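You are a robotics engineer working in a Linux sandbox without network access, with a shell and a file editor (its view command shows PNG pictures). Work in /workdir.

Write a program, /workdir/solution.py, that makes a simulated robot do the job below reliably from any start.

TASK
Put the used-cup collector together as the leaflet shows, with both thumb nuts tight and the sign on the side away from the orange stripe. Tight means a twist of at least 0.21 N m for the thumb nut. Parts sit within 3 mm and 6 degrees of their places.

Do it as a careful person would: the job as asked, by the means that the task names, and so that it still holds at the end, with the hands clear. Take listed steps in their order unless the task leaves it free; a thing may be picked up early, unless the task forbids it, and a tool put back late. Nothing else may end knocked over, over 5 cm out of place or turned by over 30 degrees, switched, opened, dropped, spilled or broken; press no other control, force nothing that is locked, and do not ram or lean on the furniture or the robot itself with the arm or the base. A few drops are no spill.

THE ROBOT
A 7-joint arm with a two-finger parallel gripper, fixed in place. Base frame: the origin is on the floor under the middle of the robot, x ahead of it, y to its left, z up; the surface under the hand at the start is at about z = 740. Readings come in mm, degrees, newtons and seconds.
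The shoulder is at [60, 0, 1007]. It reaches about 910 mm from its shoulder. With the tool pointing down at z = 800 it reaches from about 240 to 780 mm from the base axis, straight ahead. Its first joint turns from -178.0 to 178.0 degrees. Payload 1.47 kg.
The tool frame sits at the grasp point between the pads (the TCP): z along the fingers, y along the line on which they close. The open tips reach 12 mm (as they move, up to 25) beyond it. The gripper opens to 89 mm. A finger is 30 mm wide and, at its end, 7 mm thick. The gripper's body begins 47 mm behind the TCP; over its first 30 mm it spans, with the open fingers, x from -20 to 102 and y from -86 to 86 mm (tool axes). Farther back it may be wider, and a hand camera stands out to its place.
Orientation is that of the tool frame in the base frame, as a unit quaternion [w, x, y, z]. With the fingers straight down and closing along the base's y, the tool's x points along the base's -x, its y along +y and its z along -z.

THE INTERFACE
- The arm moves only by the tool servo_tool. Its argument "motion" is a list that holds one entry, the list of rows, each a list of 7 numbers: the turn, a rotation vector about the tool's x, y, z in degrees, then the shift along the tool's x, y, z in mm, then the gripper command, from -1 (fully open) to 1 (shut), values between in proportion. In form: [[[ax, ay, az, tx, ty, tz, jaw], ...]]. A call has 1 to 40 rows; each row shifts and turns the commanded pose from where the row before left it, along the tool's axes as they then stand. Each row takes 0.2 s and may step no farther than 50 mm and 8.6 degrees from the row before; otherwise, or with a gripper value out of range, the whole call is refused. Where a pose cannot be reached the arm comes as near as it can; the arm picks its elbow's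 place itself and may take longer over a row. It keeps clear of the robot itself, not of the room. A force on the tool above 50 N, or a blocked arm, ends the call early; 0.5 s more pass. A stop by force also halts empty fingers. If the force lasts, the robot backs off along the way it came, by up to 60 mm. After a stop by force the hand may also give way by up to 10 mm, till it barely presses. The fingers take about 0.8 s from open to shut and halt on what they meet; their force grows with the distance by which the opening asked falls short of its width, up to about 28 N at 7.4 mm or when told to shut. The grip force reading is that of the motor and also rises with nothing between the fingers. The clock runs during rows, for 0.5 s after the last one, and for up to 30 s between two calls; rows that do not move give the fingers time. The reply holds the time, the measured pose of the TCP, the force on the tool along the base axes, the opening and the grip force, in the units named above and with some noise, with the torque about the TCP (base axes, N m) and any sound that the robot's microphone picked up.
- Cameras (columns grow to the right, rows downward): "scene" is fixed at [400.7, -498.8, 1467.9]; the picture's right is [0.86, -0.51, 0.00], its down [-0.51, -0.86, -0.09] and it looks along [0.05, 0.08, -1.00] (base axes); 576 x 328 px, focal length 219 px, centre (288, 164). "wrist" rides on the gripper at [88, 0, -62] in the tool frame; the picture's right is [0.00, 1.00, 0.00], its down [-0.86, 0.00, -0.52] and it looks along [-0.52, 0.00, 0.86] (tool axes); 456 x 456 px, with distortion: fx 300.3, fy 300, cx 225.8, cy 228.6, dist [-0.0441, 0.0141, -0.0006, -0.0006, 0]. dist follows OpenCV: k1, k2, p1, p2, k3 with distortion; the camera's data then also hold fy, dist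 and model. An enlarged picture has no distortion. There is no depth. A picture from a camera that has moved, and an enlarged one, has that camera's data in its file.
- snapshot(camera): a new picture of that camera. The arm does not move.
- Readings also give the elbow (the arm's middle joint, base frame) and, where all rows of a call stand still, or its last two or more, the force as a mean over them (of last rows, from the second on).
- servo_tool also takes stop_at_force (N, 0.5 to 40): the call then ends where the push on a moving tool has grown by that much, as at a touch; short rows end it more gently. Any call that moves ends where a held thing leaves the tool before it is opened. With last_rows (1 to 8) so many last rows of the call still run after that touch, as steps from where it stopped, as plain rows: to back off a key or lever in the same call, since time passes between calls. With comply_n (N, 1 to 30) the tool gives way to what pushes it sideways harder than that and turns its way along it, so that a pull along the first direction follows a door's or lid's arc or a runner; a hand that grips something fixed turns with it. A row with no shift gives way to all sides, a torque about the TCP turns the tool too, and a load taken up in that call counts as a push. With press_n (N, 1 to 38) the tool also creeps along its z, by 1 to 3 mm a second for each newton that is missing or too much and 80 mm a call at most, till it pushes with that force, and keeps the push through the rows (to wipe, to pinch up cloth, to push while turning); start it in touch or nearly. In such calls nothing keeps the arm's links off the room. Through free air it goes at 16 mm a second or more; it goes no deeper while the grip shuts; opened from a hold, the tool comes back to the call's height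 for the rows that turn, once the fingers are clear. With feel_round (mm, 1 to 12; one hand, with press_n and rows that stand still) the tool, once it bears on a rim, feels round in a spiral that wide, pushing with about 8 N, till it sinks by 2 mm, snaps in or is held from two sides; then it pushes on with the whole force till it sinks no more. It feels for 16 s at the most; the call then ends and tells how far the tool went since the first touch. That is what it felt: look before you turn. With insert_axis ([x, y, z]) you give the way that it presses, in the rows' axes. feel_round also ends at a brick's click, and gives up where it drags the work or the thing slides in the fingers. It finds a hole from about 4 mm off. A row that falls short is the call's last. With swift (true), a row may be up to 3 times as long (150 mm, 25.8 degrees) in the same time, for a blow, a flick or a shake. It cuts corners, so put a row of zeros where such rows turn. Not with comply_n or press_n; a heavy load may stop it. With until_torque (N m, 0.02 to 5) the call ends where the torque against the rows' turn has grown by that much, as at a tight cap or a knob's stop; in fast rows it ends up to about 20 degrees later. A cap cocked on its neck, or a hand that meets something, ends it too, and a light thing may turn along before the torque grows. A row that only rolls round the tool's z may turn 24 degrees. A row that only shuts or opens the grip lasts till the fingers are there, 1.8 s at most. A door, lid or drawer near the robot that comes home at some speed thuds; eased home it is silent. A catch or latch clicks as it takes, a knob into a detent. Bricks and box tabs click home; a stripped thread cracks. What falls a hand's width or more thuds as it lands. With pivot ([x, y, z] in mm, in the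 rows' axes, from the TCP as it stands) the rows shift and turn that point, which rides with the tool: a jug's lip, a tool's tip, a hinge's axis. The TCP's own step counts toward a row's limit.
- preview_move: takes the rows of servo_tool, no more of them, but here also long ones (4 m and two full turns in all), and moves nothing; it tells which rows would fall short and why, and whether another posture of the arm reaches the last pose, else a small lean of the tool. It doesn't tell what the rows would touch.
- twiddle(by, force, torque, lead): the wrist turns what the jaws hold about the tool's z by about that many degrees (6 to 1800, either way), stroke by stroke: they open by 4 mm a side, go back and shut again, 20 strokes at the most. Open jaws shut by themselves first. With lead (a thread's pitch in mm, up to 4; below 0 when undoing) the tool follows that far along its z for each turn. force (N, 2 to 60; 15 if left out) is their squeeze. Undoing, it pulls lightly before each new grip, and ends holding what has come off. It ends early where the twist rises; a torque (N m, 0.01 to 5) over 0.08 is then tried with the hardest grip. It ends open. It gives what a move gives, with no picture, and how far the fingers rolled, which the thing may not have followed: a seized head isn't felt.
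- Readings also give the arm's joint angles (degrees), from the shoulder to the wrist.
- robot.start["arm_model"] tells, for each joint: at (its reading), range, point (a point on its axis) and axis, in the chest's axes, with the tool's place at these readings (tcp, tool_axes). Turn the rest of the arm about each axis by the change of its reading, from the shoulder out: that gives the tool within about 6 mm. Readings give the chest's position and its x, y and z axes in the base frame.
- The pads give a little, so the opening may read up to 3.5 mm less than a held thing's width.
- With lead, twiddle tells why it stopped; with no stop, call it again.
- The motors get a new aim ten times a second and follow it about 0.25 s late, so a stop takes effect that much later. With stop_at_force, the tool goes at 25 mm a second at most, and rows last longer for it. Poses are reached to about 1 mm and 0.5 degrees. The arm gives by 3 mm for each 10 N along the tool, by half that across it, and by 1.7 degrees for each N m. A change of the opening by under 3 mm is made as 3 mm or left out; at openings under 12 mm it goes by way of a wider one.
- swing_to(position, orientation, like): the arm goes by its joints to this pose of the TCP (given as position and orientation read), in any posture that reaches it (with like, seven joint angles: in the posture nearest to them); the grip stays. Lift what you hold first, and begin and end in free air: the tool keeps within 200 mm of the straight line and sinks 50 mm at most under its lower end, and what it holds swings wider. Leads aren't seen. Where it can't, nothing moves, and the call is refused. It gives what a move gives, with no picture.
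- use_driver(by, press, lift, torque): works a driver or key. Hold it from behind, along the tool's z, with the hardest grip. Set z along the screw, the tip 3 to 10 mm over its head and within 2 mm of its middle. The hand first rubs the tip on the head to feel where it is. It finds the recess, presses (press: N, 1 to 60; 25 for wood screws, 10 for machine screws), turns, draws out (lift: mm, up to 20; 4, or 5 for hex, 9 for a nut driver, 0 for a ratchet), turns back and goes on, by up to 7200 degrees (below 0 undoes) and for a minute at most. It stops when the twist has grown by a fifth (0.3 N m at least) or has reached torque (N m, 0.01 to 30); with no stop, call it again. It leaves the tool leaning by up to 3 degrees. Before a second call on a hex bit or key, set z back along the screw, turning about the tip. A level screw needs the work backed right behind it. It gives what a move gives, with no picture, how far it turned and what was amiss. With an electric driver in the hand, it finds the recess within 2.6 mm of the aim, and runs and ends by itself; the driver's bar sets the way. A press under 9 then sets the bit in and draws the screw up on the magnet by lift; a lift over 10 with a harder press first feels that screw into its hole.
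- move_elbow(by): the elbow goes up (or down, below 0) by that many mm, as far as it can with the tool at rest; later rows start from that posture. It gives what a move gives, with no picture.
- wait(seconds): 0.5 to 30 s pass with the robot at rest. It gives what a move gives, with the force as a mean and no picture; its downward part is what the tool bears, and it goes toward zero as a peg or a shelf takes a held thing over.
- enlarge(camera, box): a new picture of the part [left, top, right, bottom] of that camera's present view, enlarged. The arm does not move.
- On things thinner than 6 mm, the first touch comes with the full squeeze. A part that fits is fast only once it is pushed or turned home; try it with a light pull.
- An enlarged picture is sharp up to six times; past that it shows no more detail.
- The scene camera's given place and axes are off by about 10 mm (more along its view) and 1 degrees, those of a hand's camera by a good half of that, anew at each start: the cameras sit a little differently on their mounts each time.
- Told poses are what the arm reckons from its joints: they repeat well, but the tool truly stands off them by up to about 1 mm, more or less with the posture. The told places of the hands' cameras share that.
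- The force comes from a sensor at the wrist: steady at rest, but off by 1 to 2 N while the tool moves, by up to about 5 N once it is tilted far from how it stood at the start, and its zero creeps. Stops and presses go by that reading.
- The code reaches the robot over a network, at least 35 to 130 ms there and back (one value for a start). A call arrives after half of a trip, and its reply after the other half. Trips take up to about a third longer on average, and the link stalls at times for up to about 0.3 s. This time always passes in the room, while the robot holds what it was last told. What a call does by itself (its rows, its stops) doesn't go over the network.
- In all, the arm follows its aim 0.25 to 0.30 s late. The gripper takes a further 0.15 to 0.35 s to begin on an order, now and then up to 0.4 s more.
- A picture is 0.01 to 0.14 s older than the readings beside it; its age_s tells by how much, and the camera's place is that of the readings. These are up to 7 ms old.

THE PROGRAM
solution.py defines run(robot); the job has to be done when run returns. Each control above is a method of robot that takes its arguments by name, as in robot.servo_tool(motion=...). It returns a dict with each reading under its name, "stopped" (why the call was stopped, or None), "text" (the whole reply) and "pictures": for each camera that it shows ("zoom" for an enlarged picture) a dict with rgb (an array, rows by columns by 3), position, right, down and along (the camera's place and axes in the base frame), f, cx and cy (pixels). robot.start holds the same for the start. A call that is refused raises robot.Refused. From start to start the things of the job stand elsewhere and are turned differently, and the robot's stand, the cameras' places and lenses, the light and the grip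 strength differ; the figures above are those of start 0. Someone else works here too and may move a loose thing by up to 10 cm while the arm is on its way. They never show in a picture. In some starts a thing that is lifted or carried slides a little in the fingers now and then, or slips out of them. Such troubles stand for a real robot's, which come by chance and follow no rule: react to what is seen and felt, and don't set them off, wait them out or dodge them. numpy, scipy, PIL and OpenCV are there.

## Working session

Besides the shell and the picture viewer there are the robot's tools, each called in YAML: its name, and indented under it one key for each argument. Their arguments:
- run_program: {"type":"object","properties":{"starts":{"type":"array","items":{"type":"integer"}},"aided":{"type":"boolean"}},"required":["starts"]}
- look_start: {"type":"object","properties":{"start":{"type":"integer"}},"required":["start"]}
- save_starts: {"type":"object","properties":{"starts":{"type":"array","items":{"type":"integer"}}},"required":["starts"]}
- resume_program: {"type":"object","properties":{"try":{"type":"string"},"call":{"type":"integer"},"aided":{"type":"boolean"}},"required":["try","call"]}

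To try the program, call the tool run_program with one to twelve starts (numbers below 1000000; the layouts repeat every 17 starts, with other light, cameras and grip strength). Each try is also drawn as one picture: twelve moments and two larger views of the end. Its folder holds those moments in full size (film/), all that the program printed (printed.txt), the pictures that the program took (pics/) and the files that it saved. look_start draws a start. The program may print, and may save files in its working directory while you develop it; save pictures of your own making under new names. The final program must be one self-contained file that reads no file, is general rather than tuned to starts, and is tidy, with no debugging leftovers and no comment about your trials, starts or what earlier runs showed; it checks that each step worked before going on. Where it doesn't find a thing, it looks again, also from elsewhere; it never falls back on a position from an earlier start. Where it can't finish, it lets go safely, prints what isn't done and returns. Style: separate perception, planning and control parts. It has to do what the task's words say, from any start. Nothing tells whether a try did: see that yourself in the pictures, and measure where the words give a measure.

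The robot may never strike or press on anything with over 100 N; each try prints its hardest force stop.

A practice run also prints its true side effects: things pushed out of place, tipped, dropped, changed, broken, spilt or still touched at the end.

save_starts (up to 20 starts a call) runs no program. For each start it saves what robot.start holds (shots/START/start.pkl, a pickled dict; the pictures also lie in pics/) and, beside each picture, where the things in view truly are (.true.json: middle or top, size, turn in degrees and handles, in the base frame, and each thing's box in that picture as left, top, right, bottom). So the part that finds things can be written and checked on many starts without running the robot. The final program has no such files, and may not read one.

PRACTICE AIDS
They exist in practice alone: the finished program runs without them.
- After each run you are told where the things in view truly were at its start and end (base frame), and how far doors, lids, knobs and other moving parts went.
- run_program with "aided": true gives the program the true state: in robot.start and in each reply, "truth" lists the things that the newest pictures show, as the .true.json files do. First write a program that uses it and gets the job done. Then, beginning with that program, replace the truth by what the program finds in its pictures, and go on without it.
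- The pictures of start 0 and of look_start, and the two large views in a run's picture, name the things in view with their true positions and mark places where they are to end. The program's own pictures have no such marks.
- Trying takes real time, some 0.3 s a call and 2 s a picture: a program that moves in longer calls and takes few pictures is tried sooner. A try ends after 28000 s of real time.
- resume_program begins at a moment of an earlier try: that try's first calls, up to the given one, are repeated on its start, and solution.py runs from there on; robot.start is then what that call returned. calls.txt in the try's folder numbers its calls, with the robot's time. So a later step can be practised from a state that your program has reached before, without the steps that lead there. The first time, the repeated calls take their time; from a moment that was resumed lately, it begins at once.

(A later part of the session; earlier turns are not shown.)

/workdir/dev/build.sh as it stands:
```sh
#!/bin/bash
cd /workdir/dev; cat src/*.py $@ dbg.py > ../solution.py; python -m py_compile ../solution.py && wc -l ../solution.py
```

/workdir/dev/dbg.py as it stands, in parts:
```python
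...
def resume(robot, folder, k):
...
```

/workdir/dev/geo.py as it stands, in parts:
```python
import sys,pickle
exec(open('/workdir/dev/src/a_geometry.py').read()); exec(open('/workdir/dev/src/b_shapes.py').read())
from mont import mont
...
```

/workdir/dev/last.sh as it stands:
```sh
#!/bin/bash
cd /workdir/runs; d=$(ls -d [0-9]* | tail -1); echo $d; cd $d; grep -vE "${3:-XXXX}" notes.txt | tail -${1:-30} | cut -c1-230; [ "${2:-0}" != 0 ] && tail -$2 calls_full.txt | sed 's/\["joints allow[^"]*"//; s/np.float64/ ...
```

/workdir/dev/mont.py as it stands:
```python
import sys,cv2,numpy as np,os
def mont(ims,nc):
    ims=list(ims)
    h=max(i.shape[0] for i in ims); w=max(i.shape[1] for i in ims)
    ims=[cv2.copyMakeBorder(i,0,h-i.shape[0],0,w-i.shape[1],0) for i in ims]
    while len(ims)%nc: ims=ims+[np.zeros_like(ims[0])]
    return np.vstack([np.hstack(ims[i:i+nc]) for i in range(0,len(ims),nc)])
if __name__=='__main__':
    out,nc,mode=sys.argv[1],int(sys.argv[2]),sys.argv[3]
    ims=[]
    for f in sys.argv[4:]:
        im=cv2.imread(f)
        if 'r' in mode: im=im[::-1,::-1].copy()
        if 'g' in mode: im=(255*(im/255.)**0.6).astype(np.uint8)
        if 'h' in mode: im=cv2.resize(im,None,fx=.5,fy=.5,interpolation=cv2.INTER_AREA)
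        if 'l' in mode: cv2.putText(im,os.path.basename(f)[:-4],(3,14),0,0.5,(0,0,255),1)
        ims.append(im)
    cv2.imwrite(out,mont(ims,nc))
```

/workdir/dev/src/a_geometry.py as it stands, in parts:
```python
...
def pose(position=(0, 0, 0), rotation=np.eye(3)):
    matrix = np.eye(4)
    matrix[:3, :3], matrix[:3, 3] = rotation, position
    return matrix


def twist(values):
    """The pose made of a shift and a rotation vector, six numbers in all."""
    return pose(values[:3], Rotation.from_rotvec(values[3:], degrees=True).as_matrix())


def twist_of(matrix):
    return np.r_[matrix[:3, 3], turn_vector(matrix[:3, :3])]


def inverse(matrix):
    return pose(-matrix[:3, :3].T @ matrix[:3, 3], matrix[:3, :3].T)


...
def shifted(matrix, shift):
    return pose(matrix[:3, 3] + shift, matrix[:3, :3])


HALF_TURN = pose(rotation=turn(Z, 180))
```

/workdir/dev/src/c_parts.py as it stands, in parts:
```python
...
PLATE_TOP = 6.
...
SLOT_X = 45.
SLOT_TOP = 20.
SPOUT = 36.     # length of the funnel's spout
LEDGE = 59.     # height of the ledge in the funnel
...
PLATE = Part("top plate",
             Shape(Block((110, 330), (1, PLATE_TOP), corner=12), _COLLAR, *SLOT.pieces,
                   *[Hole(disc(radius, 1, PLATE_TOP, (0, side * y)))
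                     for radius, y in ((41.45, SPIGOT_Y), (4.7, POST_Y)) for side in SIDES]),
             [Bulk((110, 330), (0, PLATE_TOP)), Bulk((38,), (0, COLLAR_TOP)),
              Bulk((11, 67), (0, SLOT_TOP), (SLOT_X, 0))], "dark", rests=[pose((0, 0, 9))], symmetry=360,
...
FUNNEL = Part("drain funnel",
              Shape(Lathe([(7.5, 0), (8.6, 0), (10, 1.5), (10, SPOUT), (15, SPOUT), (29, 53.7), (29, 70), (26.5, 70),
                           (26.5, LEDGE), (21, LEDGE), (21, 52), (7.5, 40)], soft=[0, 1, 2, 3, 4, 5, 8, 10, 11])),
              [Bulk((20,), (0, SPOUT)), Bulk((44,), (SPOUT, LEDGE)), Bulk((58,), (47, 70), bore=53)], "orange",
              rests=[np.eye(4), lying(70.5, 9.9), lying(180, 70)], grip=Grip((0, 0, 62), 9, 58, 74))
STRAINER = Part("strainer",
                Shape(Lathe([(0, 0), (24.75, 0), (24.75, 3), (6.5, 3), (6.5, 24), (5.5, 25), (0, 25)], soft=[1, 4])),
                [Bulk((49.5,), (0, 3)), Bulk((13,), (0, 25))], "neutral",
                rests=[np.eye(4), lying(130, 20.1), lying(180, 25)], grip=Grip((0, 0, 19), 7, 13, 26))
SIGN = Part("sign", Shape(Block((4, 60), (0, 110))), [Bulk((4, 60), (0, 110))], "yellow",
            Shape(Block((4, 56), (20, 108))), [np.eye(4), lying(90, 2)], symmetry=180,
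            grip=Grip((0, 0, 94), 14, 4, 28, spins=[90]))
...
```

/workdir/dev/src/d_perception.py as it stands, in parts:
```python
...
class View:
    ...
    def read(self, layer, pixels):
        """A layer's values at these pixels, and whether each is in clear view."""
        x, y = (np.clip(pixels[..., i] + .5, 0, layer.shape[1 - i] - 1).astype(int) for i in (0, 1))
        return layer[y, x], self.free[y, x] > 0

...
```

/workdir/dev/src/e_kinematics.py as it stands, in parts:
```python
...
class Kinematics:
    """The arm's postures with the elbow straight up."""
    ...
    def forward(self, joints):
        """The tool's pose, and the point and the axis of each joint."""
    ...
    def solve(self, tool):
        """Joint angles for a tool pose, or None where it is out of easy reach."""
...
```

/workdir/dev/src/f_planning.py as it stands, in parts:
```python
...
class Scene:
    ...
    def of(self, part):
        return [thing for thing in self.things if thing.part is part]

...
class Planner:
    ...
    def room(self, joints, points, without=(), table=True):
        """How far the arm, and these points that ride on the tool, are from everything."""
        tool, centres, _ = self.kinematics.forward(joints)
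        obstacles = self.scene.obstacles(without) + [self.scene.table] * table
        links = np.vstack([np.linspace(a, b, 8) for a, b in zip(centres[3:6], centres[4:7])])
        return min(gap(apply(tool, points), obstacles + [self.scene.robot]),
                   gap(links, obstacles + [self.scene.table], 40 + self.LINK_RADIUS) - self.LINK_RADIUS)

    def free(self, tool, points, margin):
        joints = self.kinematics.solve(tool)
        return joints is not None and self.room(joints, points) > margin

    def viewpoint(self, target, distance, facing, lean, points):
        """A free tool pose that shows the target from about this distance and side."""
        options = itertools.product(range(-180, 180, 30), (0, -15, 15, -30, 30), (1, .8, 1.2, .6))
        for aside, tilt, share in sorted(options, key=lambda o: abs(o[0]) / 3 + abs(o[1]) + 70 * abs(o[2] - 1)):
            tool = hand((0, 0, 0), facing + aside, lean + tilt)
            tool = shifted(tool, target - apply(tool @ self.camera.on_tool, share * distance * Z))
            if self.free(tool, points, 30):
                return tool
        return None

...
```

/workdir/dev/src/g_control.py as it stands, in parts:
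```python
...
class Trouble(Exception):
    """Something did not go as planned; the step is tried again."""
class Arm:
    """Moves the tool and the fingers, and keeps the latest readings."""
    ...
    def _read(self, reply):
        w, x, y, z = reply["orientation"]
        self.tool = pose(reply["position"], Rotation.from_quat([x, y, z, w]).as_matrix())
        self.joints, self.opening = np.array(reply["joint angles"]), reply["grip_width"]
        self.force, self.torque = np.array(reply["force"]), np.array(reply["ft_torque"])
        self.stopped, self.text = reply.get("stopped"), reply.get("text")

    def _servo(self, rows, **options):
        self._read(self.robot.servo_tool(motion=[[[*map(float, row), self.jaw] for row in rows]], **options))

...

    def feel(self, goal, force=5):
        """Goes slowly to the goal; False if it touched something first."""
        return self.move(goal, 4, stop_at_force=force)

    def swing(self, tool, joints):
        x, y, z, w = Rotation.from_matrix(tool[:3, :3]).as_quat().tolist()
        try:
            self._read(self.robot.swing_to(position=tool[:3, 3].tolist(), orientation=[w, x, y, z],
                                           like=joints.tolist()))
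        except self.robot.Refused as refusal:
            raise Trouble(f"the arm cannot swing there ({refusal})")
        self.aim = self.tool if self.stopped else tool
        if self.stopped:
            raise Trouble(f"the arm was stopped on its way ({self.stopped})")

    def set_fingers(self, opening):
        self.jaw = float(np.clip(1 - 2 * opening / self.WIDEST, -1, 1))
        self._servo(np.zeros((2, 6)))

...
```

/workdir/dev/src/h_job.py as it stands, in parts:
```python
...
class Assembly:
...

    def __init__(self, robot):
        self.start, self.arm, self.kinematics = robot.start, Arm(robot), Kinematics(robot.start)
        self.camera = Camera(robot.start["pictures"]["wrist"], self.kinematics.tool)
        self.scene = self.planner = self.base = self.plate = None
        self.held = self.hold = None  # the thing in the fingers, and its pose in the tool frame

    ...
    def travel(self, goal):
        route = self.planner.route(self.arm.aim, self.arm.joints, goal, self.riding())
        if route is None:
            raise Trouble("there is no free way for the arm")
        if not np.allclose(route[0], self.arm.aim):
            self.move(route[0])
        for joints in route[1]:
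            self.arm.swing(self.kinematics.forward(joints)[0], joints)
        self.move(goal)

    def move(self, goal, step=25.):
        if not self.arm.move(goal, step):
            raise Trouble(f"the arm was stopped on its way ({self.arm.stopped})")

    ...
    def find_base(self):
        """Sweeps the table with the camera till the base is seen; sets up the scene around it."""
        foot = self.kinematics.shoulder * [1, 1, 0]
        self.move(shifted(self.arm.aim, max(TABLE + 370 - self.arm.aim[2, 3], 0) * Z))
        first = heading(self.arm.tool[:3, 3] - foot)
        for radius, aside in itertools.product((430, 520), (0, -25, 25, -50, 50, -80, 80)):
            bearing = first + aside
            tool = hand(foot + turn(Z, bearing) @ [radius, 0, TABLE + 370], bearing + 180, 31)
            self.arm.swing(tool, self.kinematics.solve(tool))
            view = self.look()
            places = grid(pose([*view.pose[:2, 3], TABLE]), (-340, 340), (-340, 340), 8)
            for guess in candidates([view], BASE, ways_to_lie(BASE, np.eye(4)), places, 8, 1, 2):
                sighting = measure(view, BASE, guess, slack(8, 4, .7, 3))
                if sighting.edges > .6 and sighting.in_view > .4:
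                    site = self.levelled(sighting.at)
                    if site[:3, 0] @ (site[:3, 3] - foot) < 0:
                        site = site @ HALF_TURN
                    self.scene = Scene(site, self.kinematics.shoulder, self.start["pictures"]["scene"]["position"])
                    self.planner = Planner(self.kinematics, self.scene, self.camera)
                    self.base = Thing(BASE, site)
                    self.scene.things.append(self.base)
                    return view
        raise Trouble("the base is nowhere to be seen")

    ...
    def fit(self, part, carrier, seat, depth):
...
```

View /workdir/dev/m1.png

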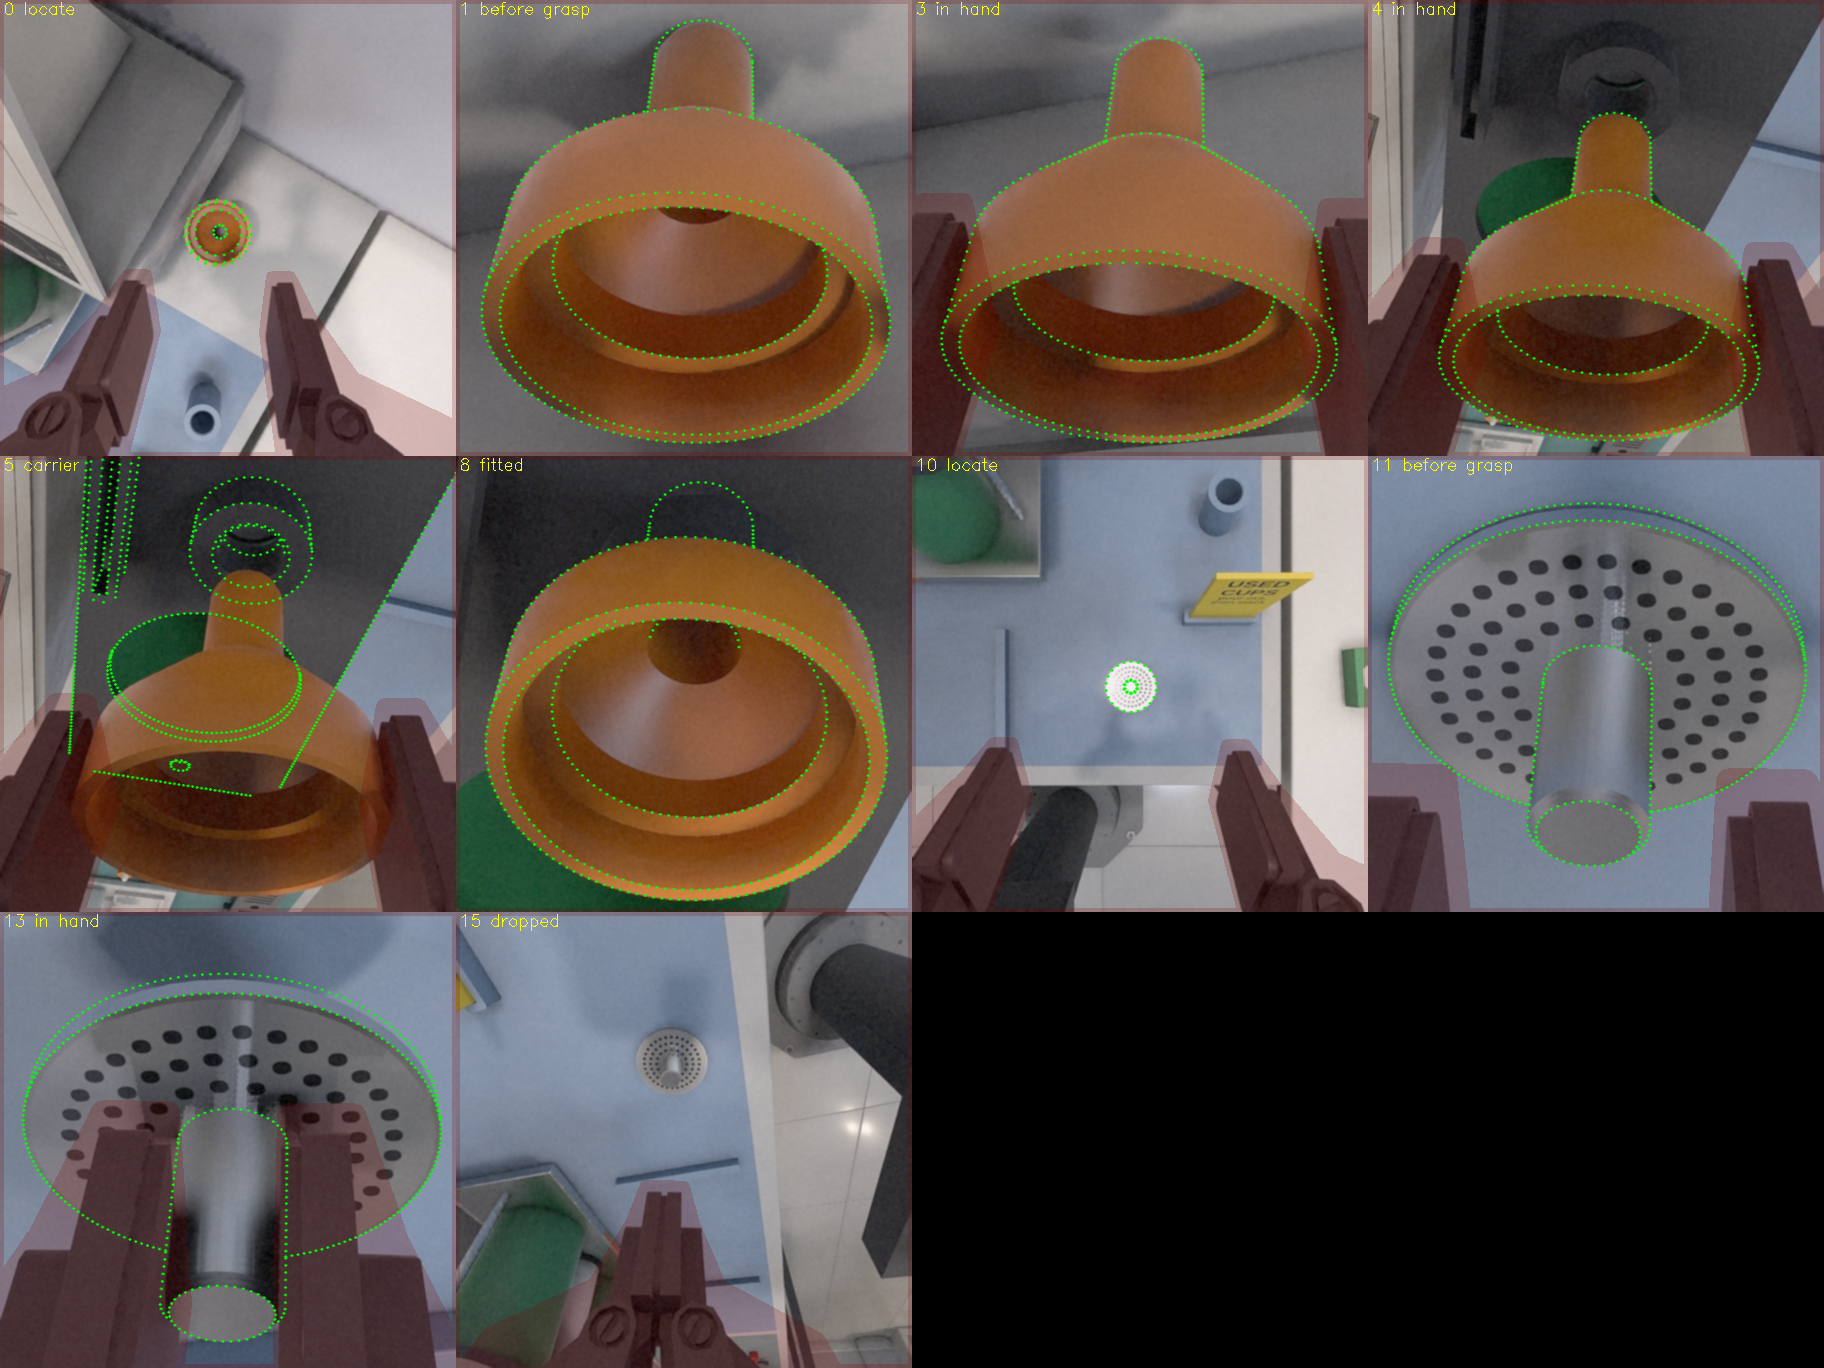

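```bash
cd /workdir/dev; ./last.sh 1 12
```

```text
024_start6
16/333 TROUBLE: the arm cannot swing there (it found no way there; nothing moved)
322 servo_tool {'rows': 1, 'sum': [0.03, 0.09, -0.01, -0.52, -0.26, 0.0], 'jaw': (0.42)} -> [396.1, -206.4, 800.6] [-0.2, 0.1, -0.7] [-0.01, -0.03, -0.01] 25.7 0.1 ]
323 servo_tool {'stop_at_force': 4, 'rows': 6, 'sum': [0.0, 0.0, 0.0, -0.0, 0.0, 23.08], 'jaw': (0.42)} -> [398.2, -202.3, 778.2] [-0.3, 0.2, -0.1] [-0.04, -0.05, -0.01] 25.7 0.1 ]
324 servo_tool {'rows': 2, 'sum': [0.0, 0.0, 0.0, 0.0, 0.0, 0.0], 'jaw': (1.0)} -> [397.8, -202.3, 777.8] [-0.5, 0.2, -0.4] [-0.03, -0.07, -0.02] 12.7 28.4 ]
325 servo_tool {'rows': 3, 'sum': [0.0, 0.0, 0.0, -2.58, -0.01, -14.78], 'jaw': (1.0)} -> [397.9, -202.1, 793.1] [-0.4, 0.2, -1.2] [-0.01, -0.05, -0.02] 12.7 27.4 ]
326 servo_tool {'rows': 3, 'sum': [0.0, 0.0, 0.0, -4.3, -0.01, -24.63], 'jaw': (1.0)} -> [397.7, -202.5, 818.5] [-0.3, 0.0, -1.0] [0.01, -0.04, -0.01] 12.7 27.9 ]
327 wait {'seconds': 0.5} -> [397.6, -202.3, 818.0] [-0.3, -0.1, -1.1] [0.03, -0.05, -0.01] 12.7 27.8 []
329 servo_tool {'rows': 4, 'sum': [0.0, 0.0, 0.0, -21.97, 34.37, -68.82], 'jaw': (1.0)} -> [366.5, -183.9, 889.7] [-0.2, 0.1, -0.5] [-0.01, -0.02, -0.01] 0.0 22.8 stopped in row 4: the held thing left the tool; the commanded pose is now the measured one ]
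330 wait {'seconds': 0.5} -> [366.6, -184.0, 889.7] [-0.3, 0.2, -0.6] [-0.02, -0.04, -0.02] 0.0 22.8 []
331 wait {'seconds': 0.5} -> [366.5, -184.0, 889.7] [-0.3, 0.0, -0.6] [0.0, -0.05, -0.02] 0.0 22.8 []
333 swing_to {'position': [327.6, -180.8, 936.1], 'like': [-43.5, -45.5, 0.0, 167.9, 33.9, 38.9, -66.0]} REFUSED it found no way there; nothing moved
```

```bash
cd /workdir/dev; python - <<'EOF'
p='src/c_parts.py'; s=open(p).read()
s=s.replace("SPOUT = 36. ","SPOUT = 38. ").replace("(15, SPOUT), (29, 53.7)","(16.5, SPOUT), (29, 53.7)")
open(p,'w').write(s)

p='src/g_control.py'; s=open(p).read()
a=s.index('    def move(self'); b=s.index('    def feel(')
s=s[:a]+'''    def follow(self, path, **options):
        """Goes through these poses, which lie close together; False if it was stopped on the way."""
        for first in range(0, len(path), 40):
            poses = [self.aim] + path[first:first + 40]
            self._servo([np.roll(twist_of(inverse(a) @ b), 3) for a, b in zip(poses, poses[1:])], **options)
            self.aim = poses[-1]
            if self.stopped:
                self.aim = self.tool
                if "on the row's line" in self.stopped:
                    line = [between(a, b, share) for a, b in zip(poses, poses[1:]) for share in np.linspace(0, 1, 21)]
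                    self.aim = min(line, key=lambda at: np.linalg.norm((at - self.tool)[:3, 3]))
                return False
        return True

    def move(self, goal, step=25., **options):
        """Goes straight to the goal; False if it was stopped on the way."""
        way = twist_of(inverse(self.aim) @ goal)
        count = int(np.ceil(max(np.linalg.norm(way[:3]) / step, np.linalg.norm(way[3:]) / 6, 1)))
        return self.follow([between(self.aim, goal, (i + 1) / count) for i in range(count)], **options)

'''+s[b:]
a=s.index('    def swing(self'); b=s.index('    def set_fingers')
s=s[:a]+'''    def swing(self, joints):
        """Goes by the joints to this posture; False if it was stopped on the way."""
        tool = self.kinematics.forward(joints)[0]
        x, y, z, w = Rotation.from_matrix(tool[:3, :3]).as_quat().tolist()
        try:
            self._read(self.robot.swing_to(position=tool[:3, 3].tolist(), orientation=[w, x, y, z],
                                           like=joints.tolist()))
        except self.robot.Refused:
            count = int(np.abs(joints - self.joints) @ [15, 15, 10, 10, 8, 8, 6] / 35) + 2
            path = [self.kinematics.forward(posture)[0] for posture in np.linspace(self.joints, joints, count)]
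            return self.move(path[0]) and self.follow(path[1:])
        self.aim = self.tool if self.stopped else tool
        return not self.stopped

'''+s[b:]
s=s.replace('''    def __init__(self, robot):
        self.robot, self.jaw = robot, -1.''','''    def __init__(self, robot, kinematics):
        self.robot, self.kinematics, self.jaw = robot, kinematics, -1.''')
open(p,'w').write(s)

p='src/a_geometry.py'; s=open(p).read()
s=s.replace('''HALF_TURN =''','''def between(a, b, share):
    return a @ twist(share * twist_of(inverse(a) @ b))


HALF_TURN =''')
open(p,'w').write(s)

p='src/h_job.py'; s=open(p).read()
s=s.replace('''        self.start, self.arm, self.kinematics = robot.start, Arm(robot), Kinematics(robot.start)
''','''        self.start, self.kinematics = robot.start, Kinematics(robot.start)
        self.arm = Arm(robot, self.kinematics)
''')
s=s.replace('''            self.arm.swing(self.kinematics.forward(joints)[0], joints)
        self.move(goal)
''','''            self.swing(joints)
        self.move(goal)

    def swing(self, joints):
        if not self.arm.swing(joints):
            raise Trouble(f"the arm was stopped on its way ({self.arm.stopped})")
''')
s=s.replace("self.arm.swing(tool, self.kinematics.solve(tool))","self.swing(self.kinematics.solve(tool))")
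open(p,'w').write(s)

p='src/f_planning.py'; s=open(p).read()
s=s.replace('''    def free(self, tool, points, margin):
        joints = self.kinematics.solve(tool)
        return joints is not None and self.room(joints, points) > margin
''','''    def free(self, tool, points, margin, fold=180):
        """Whether the arm gets there with this margin, and without folding its elbow beyond `fold`."""
        joints = self.kinematics.solve(tool)
        return joints is not None and joints[3] < fold and self.room(joints, points) > margin
''')
s=s.replace("if self.free(tool, points, 30):","if self.free(tool, points, 30, 155):")
open(p,'w').write(s)
EOF
cat > x.py <<'EOF'


def experiment(robot):
    job = resume(robot, '024_start6', 16); arm = job.arm
    job.TRIES = 2
    plate = job.scene.of(PLATE)[0]; funnel = job.scene.of(FUNNEL)[0]; funnel.at = shifted(funnel.at, -2 * Z)
    job.fit(STRAINER, funnel, pose((0, 0, LEDGE)), 70 - LEDGE)
    job.fit(SIGN, plate, pose((SLOT_X, 0, PLATE_TOP)), SLOT_TOP - PLATE_TOP)
EOF
./build.sh x.py; tail -3 ../runs/024_start6/calls.txt
```

```text
1498 ../solution.py
330 831.0 s wait
331 832.0 s wait
332 832.1 s enlarge
```

resume_program:
  try: "024_start6"
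  call: 332

```text
start 6: the program ran to its end; ended at 906 s after 50 calls; force stops 0; side effects: cc strainer is still touched; picture: runs/025_start6/film.png
truly, at the start (base frame, mm): drain bottle middle [547.0, -172.0, 800.0], turned -82.0 degrees; top plate middle [395.0, 50.0, 761.0], turned -90.0 degrees; cup tube middle [362.0, 405.0, 805.0], turned -133.0 degrees; cup tube middle [541.0, 305.0, 805.0], turned 51.0 degrees; drain funnel middle [734.0, -206.0, 775.0], turned -57.0 degrees; strainer middle [399.0, -200.0, 752.0], turned -53.0 degrees; cup sign middle [466.0, -285.0, 795.0], turned -90.0 degrees; thumb nut middle [394.0, -307.0, 747.0], turned -36.0 degrees; thumb nut middle [473.0, -169.0, 747.0], turned -149.0 degrees; cup collector base middle [560.0, 50.0, 824.0], turned -90.0 degrees; cup collector leaflet middle [744.0, 50.0, 973.0], turned -90.0 degrees
truly, at the end (base frame, mm): drain bottle middle [560.0, 51.0, 814.0], turned -171.0 degrees; top plate middle [560.0, 50.0, 895.0], turned -90.0 degrees; cup tube middle [560.0, 132.0, 819.0], turned 106.0 degrees; cup tube middle [560.0, -31.0, 819.0], turned 111.0 degrees; drain funnel middle [561.0, 50.0, 903.0], turned -27.0 degrees; strainer middle [531.0, 259.0, 1032.0], turned -42.0 degrees; cup sign middle [466.0, -285.0, 795.0], turned -90.0 degrees; thumb nut middle [560.0, 197.0, 897.0], turned -122.0 degrees; thumb nut middle [560.0, -97.0, 897.0], turned -29.0 degrees; cup collector leaflet middle [744.0, 50.0, 973.0], turned -90.0 degrees; cup collector base middle [560.0, 50.0, 824.0], turned -90.0 degrees; tap bonnet middle [530.0, 520.0, 763.0], turned -90.0 degrees; tap plunger middle [570.0, 595.0, 768.0], turned -90.0 degrees; grey tap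 button middle [460.0, 580.0, 748.0], turned -90.0 degrees
truly, parts that move: brown tea-break box left inner wall turns from 90 (shut) to 0 (open) degrees: 0 at the start, 0 to 0 on the way, 0 at the end
the strainer is not where it was
the strainer is nowhere to be seen
Traceback (most recent call last):
  File "solution.py", line 1419, in experiment
    job.fit(STRAINER, funnel, pose((0, 0, LEDGE)), 70 - LEDGE)
    ~~~~~~~^^^^^^^^^^^^^^^^^^^^^^^^^^^^^^^^^^^^^^^^^^^^^^^^^^^
  File "solution.py", line 1361, in fit
    raise Trouble(f"the {part.name} could not be fitted")
<run_path>.Trouble: the strainer could not be fitted
real 79 s, cpu 27 s
```

```bash
cd /workdir/dev; ./last.sh 60 0 "things|stripe"; cd ../runs/025_start6; python ../../dev/mont.py /workdir/dev/m1.png 4 x $(ls n*.png | tail -12)
```

```text
025_start6
0/338 locate: strainer m0.04 e0.07 v1.00 at[-189.3 -231.8    0.4] tilt0.4
1/338 gone: ['strainer']
2/346 found again: strainer []
3/346 TROUBLE: the strainer is not where it was
4/383 TROUBLE: the strainer is nowhere to be seen
```

```bash
cd /workdir/dev; sed -i "s/'024_start6', 16/'024_start6', 9/; s/job.TRIES = 2/job.TRIES = 3/" x.py; ./build.sh x.py
```

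```text
1498 ../solution.py
```

resume_program:
  try: "024_start6"
  call: 311

```text
start 6: the program ran to its end; ended at 928 s after 79 calls; force stops 0; side effects: none; picture: runs/026_start6/film.png
truly, at the start (base frame, mm): drain bottle middle [547.0, -172.0, 800.0], turned -82.0 degrees; top plate middle [395.0, 50.0, 761.0], turned -90.0 degrees; cup tube middle [362.0, 405.0, 805.0], turned -133.0 degrees; cup tube middle [541.0, 305.0, 805.0], turned 51.0 degrees; drain funnel middle [734.0, -206.0, 775.0], turned -57.0 degrees; strainer middle [399.0, -200.0, 752.0], turned -53.0 degrees; cup sign middle [466.0, -285.0, 795.0], turned -90.0 degrees; thumb nut middle [394.0, -307.0, 747.0], turned -36.0 degrees; thumb nut middle [473.0, -169.0, 747.0], turned -149.0 degrees; cup collector base middle [560.0, 50.0, 824.0], turned -90.0 degrees; cup collector leaflet middle [744.0, 50.0, 973.0], turned -90.0 degrees
truly, at the end (base frame, mm): drain bottle middle [560.0, 51.0, 814.0], turned -171.0 degrees; top plate middle [560.0, 50.0, 895.0], turned -90.0 degrees; cup tube middle [560.0, 132.0, 819.0], turned 106.0 degrees; cup tube middle [560.0, -31.0, 819.0], turned 111.0 degrees; drain funnel middle [561.0, 50.0, 903.0], turned -28.0 degrees; strainer middle [561.0, 50.0, 939.0], turned -9.0 degrees; cup sign middle [608.0, 50.0, 945.0], turned 90.0 degrees; thumb nut middle [560.0, 197.0, 897.0], turned -122.0 degrees; thumb nut middle [560.0, -97.0, 897.0], turned -29.0 degrees; cup collector leaflet middle [744.0, 50.0, 973.0], turned -90.0 degrees; cup collector base middle [560.0, 50.0, 824.0], turned -90.0 degrees
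truly, parts that move: brown tea-break box left inner wall turns from 90 (shut) to 0 (open) degrees: 0 at the start, 0 to 0 on the way, 0 at the end; brown tea-break box left wall top turns from 90 (shut) to 0 (open) degrees: 0 at the start, 0 to 0 on the way, 0 at the end; brown tea-break box left lid wing turns from 90 (shut) to 0 (open) degrees: 0 at the start, 0 to 0 on the way, 0 at the end; brown tea-break box left outer wall turns from 90 (shut) to 0 (open) degrees: -0 at the start, -0 to -0 on the way, -0 at the end
the strainer cannot be put there as it is held
real 109 s, cpu 14 s
```

```bash
cd /workdir/dev; ./last.sh 60 0 "things|stripe"; cd ../runs/026_start6; python ../../dev/mont.py /workdir/dev/m1.png 4 x $(ls n*.png | tail -12)
```

```text
026_start6
0/316 locate: strainer m0.77 e0.77 v1.00 at[-161.7 -250.1   -0.5] tilt1.0
1/321 before grasp: strainer m0.72 e0.72 v0.98 at[-161.2 -250.3    0.3] tilt0.2 [  -0.81   -3.03   36.77 -104.6   136.32    9.15]
2/324 grip: 12.70 [-0.2  0.2 -0.4]
3/328 in hand: strainer m0.60 e0.60 v0.63 at[-160.9 -250.3   41.2] tilt0.1 [ 0.16 -0.26  0.07 -0.04 -0.04 -0.  ] 12.70 [-0.6  0.2 -1. ] [0.6, 0.61, 0.57]
4/328 TROUBLE: the strainer cannot be put there as it is held
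5/339 locate: strainer m0.91 e0.91 v1.00 at[-161.9 -250.9    0.5] tilt0.6
6/344 before grasp: strainer m0.72 e0.72 v0.98 at[-161.2 -250.8    0.4] tilt0.1 [  -0.81   -3.03   36.77 -104.6   136.32    9.15]
7/347 grip: 12.70 [-0.5  0.1 -0.3]
8/351 in hand: strainer m0.60 e0.60 v0.63 at[-161.5 -251.7   40.7] tilt0.1 [ 0.11 -0.25  0.13 -0.02  0.05  0.  ] 12.70 [-0.2  0.3 -0.8] [0.6, 0.61, 0.6]
9/356 in hand: strainer m0.64 e0.64 v0.65 at[  0.2  -0.2 216.2] tilt0.2 [ 0.03 -0.01  0.   -0.01 -0.02  0.  ] 12.70 [-0.2  0.1 -0.9] [0.64, 0.7, 0.71]
10/356 carrier: drain funnel m0.82 e0.82 v0.61 at[  1.   -0.3 128.1] tilt0.1 [0.54 0.11 0.08 0.04 0.   0.  ]
11/357 over: [-0.28 -0.43 14.47 -0.11  0.08 45.09]
12/358 lowered: [ 0.21  0.59 -0.22 -0.11  0.08 45.09] stopped in row 5: the force on the tool  [-0.1  0.1  0. ] [-0.02 -0.05 -0.02]
13/362 fitted: strainer m0.80 e0.80 v0.66 at[  1.2   0.1 186.8] tilt0.2 [ 0.14  0.38 -0.24 -0.11 -0.07  0.  ]
14/362 done: strainer
15/367 locate: sign m0.91 e0.91 v1.00 at[ -93.6 -335.6   -0.8] tilt0.7
16/372 before grasp: sign m0.88 e0.88 v1.00 at[ -95.3 -338.9   -2.1] tilt1.9 [   0.      0.    104.65  127.28 -127.28   -0.  ]
17/375 grip: 4.10 [-0.8  0.4 -0.4]
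18/379 in hand: sign m0.90 e0.90 v0.56 at[ -95.5 -338.2   35.2] tilt1.9 [-0.01 -0.32 -2.94 -0.01  0.13  0.1 ] 4.10 [-0.3  0.2 -0.8] [0.9]
19/383 in hand: sign m0.85 e0.85 v0.58 at[ 46.5  -0.9 178.6] tilt0.5 [-0.03  0.02 -3.75 -0.02  0.3   0.05] 4.10 [-0.3  0.  -0.9] [0.85]
20/383 carrier: top plate m0.68 e0.68 v0.45 at[  0.7  -0.3 144. ] tilt0.1 [-0.08 -0.3  -0.05 -0.01 -0.02 -0.  ]
21/384 over: [ 0.26 -0.37 18.65 -0.31  0.02  0.29]
22/385 lowered: [ 0.35 -0.34  3.85 -0.31  0.02  0.29] stopped in row 6: the force on the tool  [-0.2  0.2  0.3] [-0.04 -0.01 -0.02]
23/386 searched: [ 0.26  4.86 -8.74  0.5  -0.31  0.29] stopped in row 2: it sank and bears agai
24/390 fitted: sign m0.42 e0.42 v0.79 at[ 46.8  -0.7 150.2] tilt1.7 [ 1.04 -0.43  0.21 -1.34 -0.9  -1.33]
25/390 done: sign
```

View /workdir/dev/m1.png

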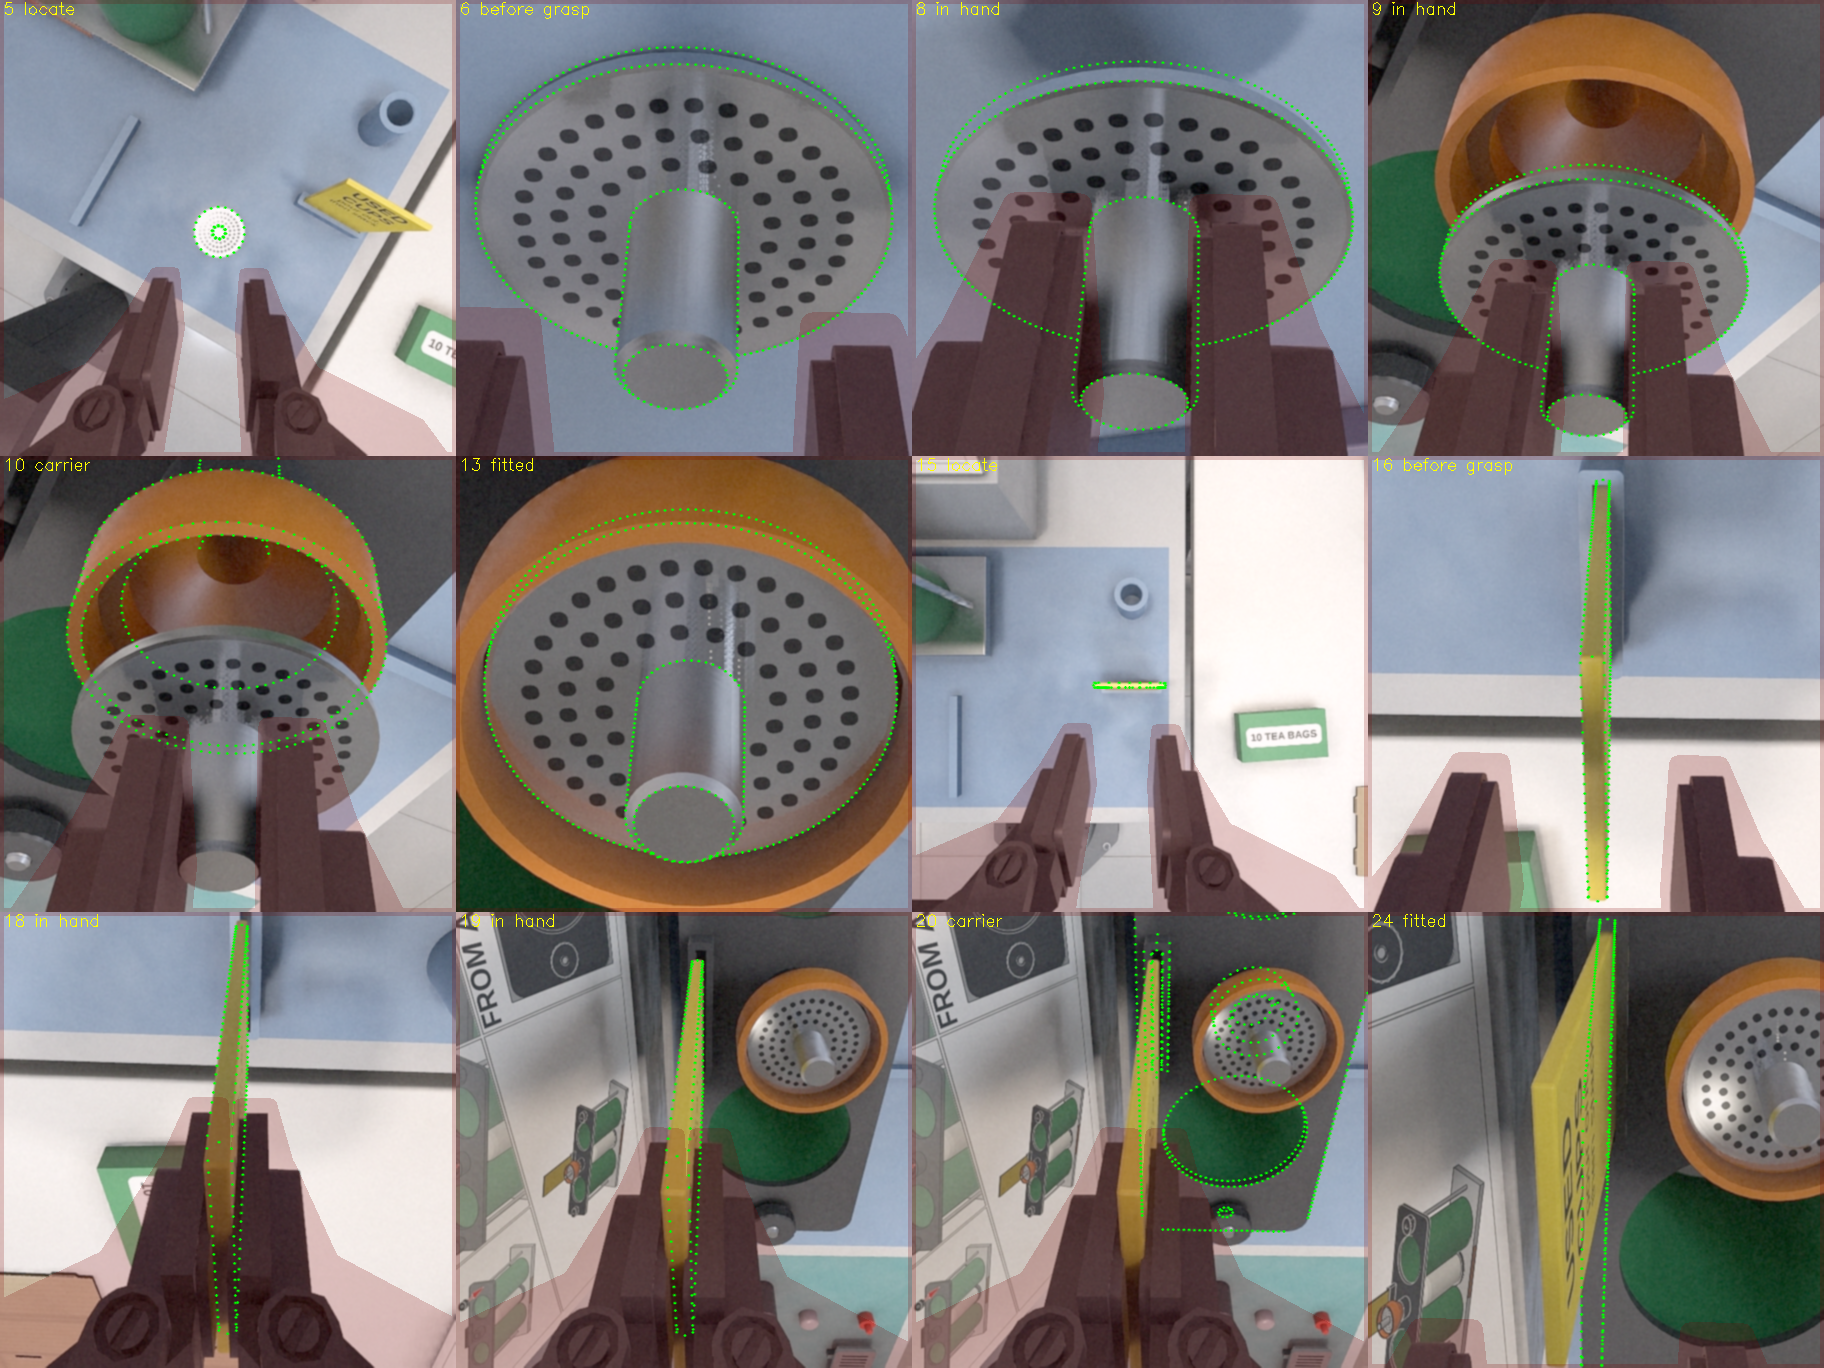

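```bash
cd /workdir/dev; ./last.sh 1 14
```

```text
026_start6
25/390 done: sign
377 servo_tool {'rows': 3, 'sum': [0.0, -0.0, 0.0, -0.53, -0.61, -24.99], 'jaw': (1.0)} -> [467.7, -285.8, 883.3] [-0.2, 0.0, -0.8] [-0.01, -0.02, -0.01] 4.1 25.7 ]
378 wait {'seconds': 0.5} -> [467.5, -285.8, 882.9] [-0.3, 0.2, -0.8] [-0.03, -0.04, 0.0] 4.1 25.2 []
380 swing_to {'position': [604.9, 51.2, 1190.1], 'like': [5.3, 26.1, 0.0, 43.9, -0.0, 110.0, 95.5]} -> [604.8, 50.9, 1189.9] [-0.5, -0.1, -0.6] [0.02, -0.07, -0.01] 4.1 25.6 []
381 servo_tool {'rows': 7, 'sum': [-0.02, 0.0, -0.0, 0.03, 0.01, 159.93], 'jaw': (1.0)} -> [605.3, 50.9, 1030.5] [-0.4, 0.0, -0.9] [-0.01, -0.06, -0.02] 4.1 25.6 ]
382 wait {'seconds': 0.5} -> [605.4, 50.9, 1030.5] [-0.3, 0.0, -0.9] [0.0, -0.06, -0.01] 4.1 25.7 []
384 servo_tool {'rows': 3, 'sum': [-0.0, -0.29, 0.05, 0.35, 0.1, 10.29], 'jaw': (1.0)} -> [605.2, 51.1, 1020.5] [-0.5, -0.3, -0.1] [0.04, -0.08, -0.01] 4.1 26.1 ]
385 servo_tool {'stop_at_force': 5, 'rows': 6, 'sum': [-0.0, -0.0, 0.0, 0.11, 0.01, 21.0], 'jaw': (1.0)} -> [605.3, 51.1, 1005.7] [-0.2, 0.2, 0.3] [-0.04, -0.01, -0.02] 4.1 25.8 stopped in row 6: the force on the tool changed by as much as was asked
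386 servo_tool {'press_n': 8, 'feel_round': 4, 'insert_axis': [0.005367000114503911, 0.00035459423524393665, 0.9999855346819239], 'rows': 2, 'sum': [0.0, 0.0, 0.0, 0.0, 0.0, 0.0], 'jaw': (1.0)} -> [604.6, 54.7, 993.1] [-0.8, 0.1, 0.2] [-0.01, -0.01, -0.01] 4.1 25.1 stopped in row 2: it sank and bears again, or is held from two sides; the commanded pose is now the measured one , 'the tool went since the first touch: [-0.9, 3.0, -12.7]']
387 servo_tool {'rows': 2, 'sum': [0.0, 0.0, 0.0, 0.0, 0.0, 0.0], 'jaw': (0.37)} -> [604.6, 54.6, 993.1] [-0.3, 0.1, -0.5] [-0.02, -0.05, 0.0] 28.1 0.0 ]
388 servo_tool {'rows': 7, 'sum': [0.0, 0.0, 0.0, 0.0, 0.0, -70.0], 'jaw': (0.37)} -> [604.0, 53.7, 1062.3] [-0.1, 0.2, -0.5] [-0.03, 0.0, -0.01] 28.1 0.0 ]
389 wait {'seconds': 0.5} -> [604.0, 53.6, 1062.6] [-0.1, 0.2, -0.6] [-0.02, -0.01, -0.01] 28.1 0.0 []
```

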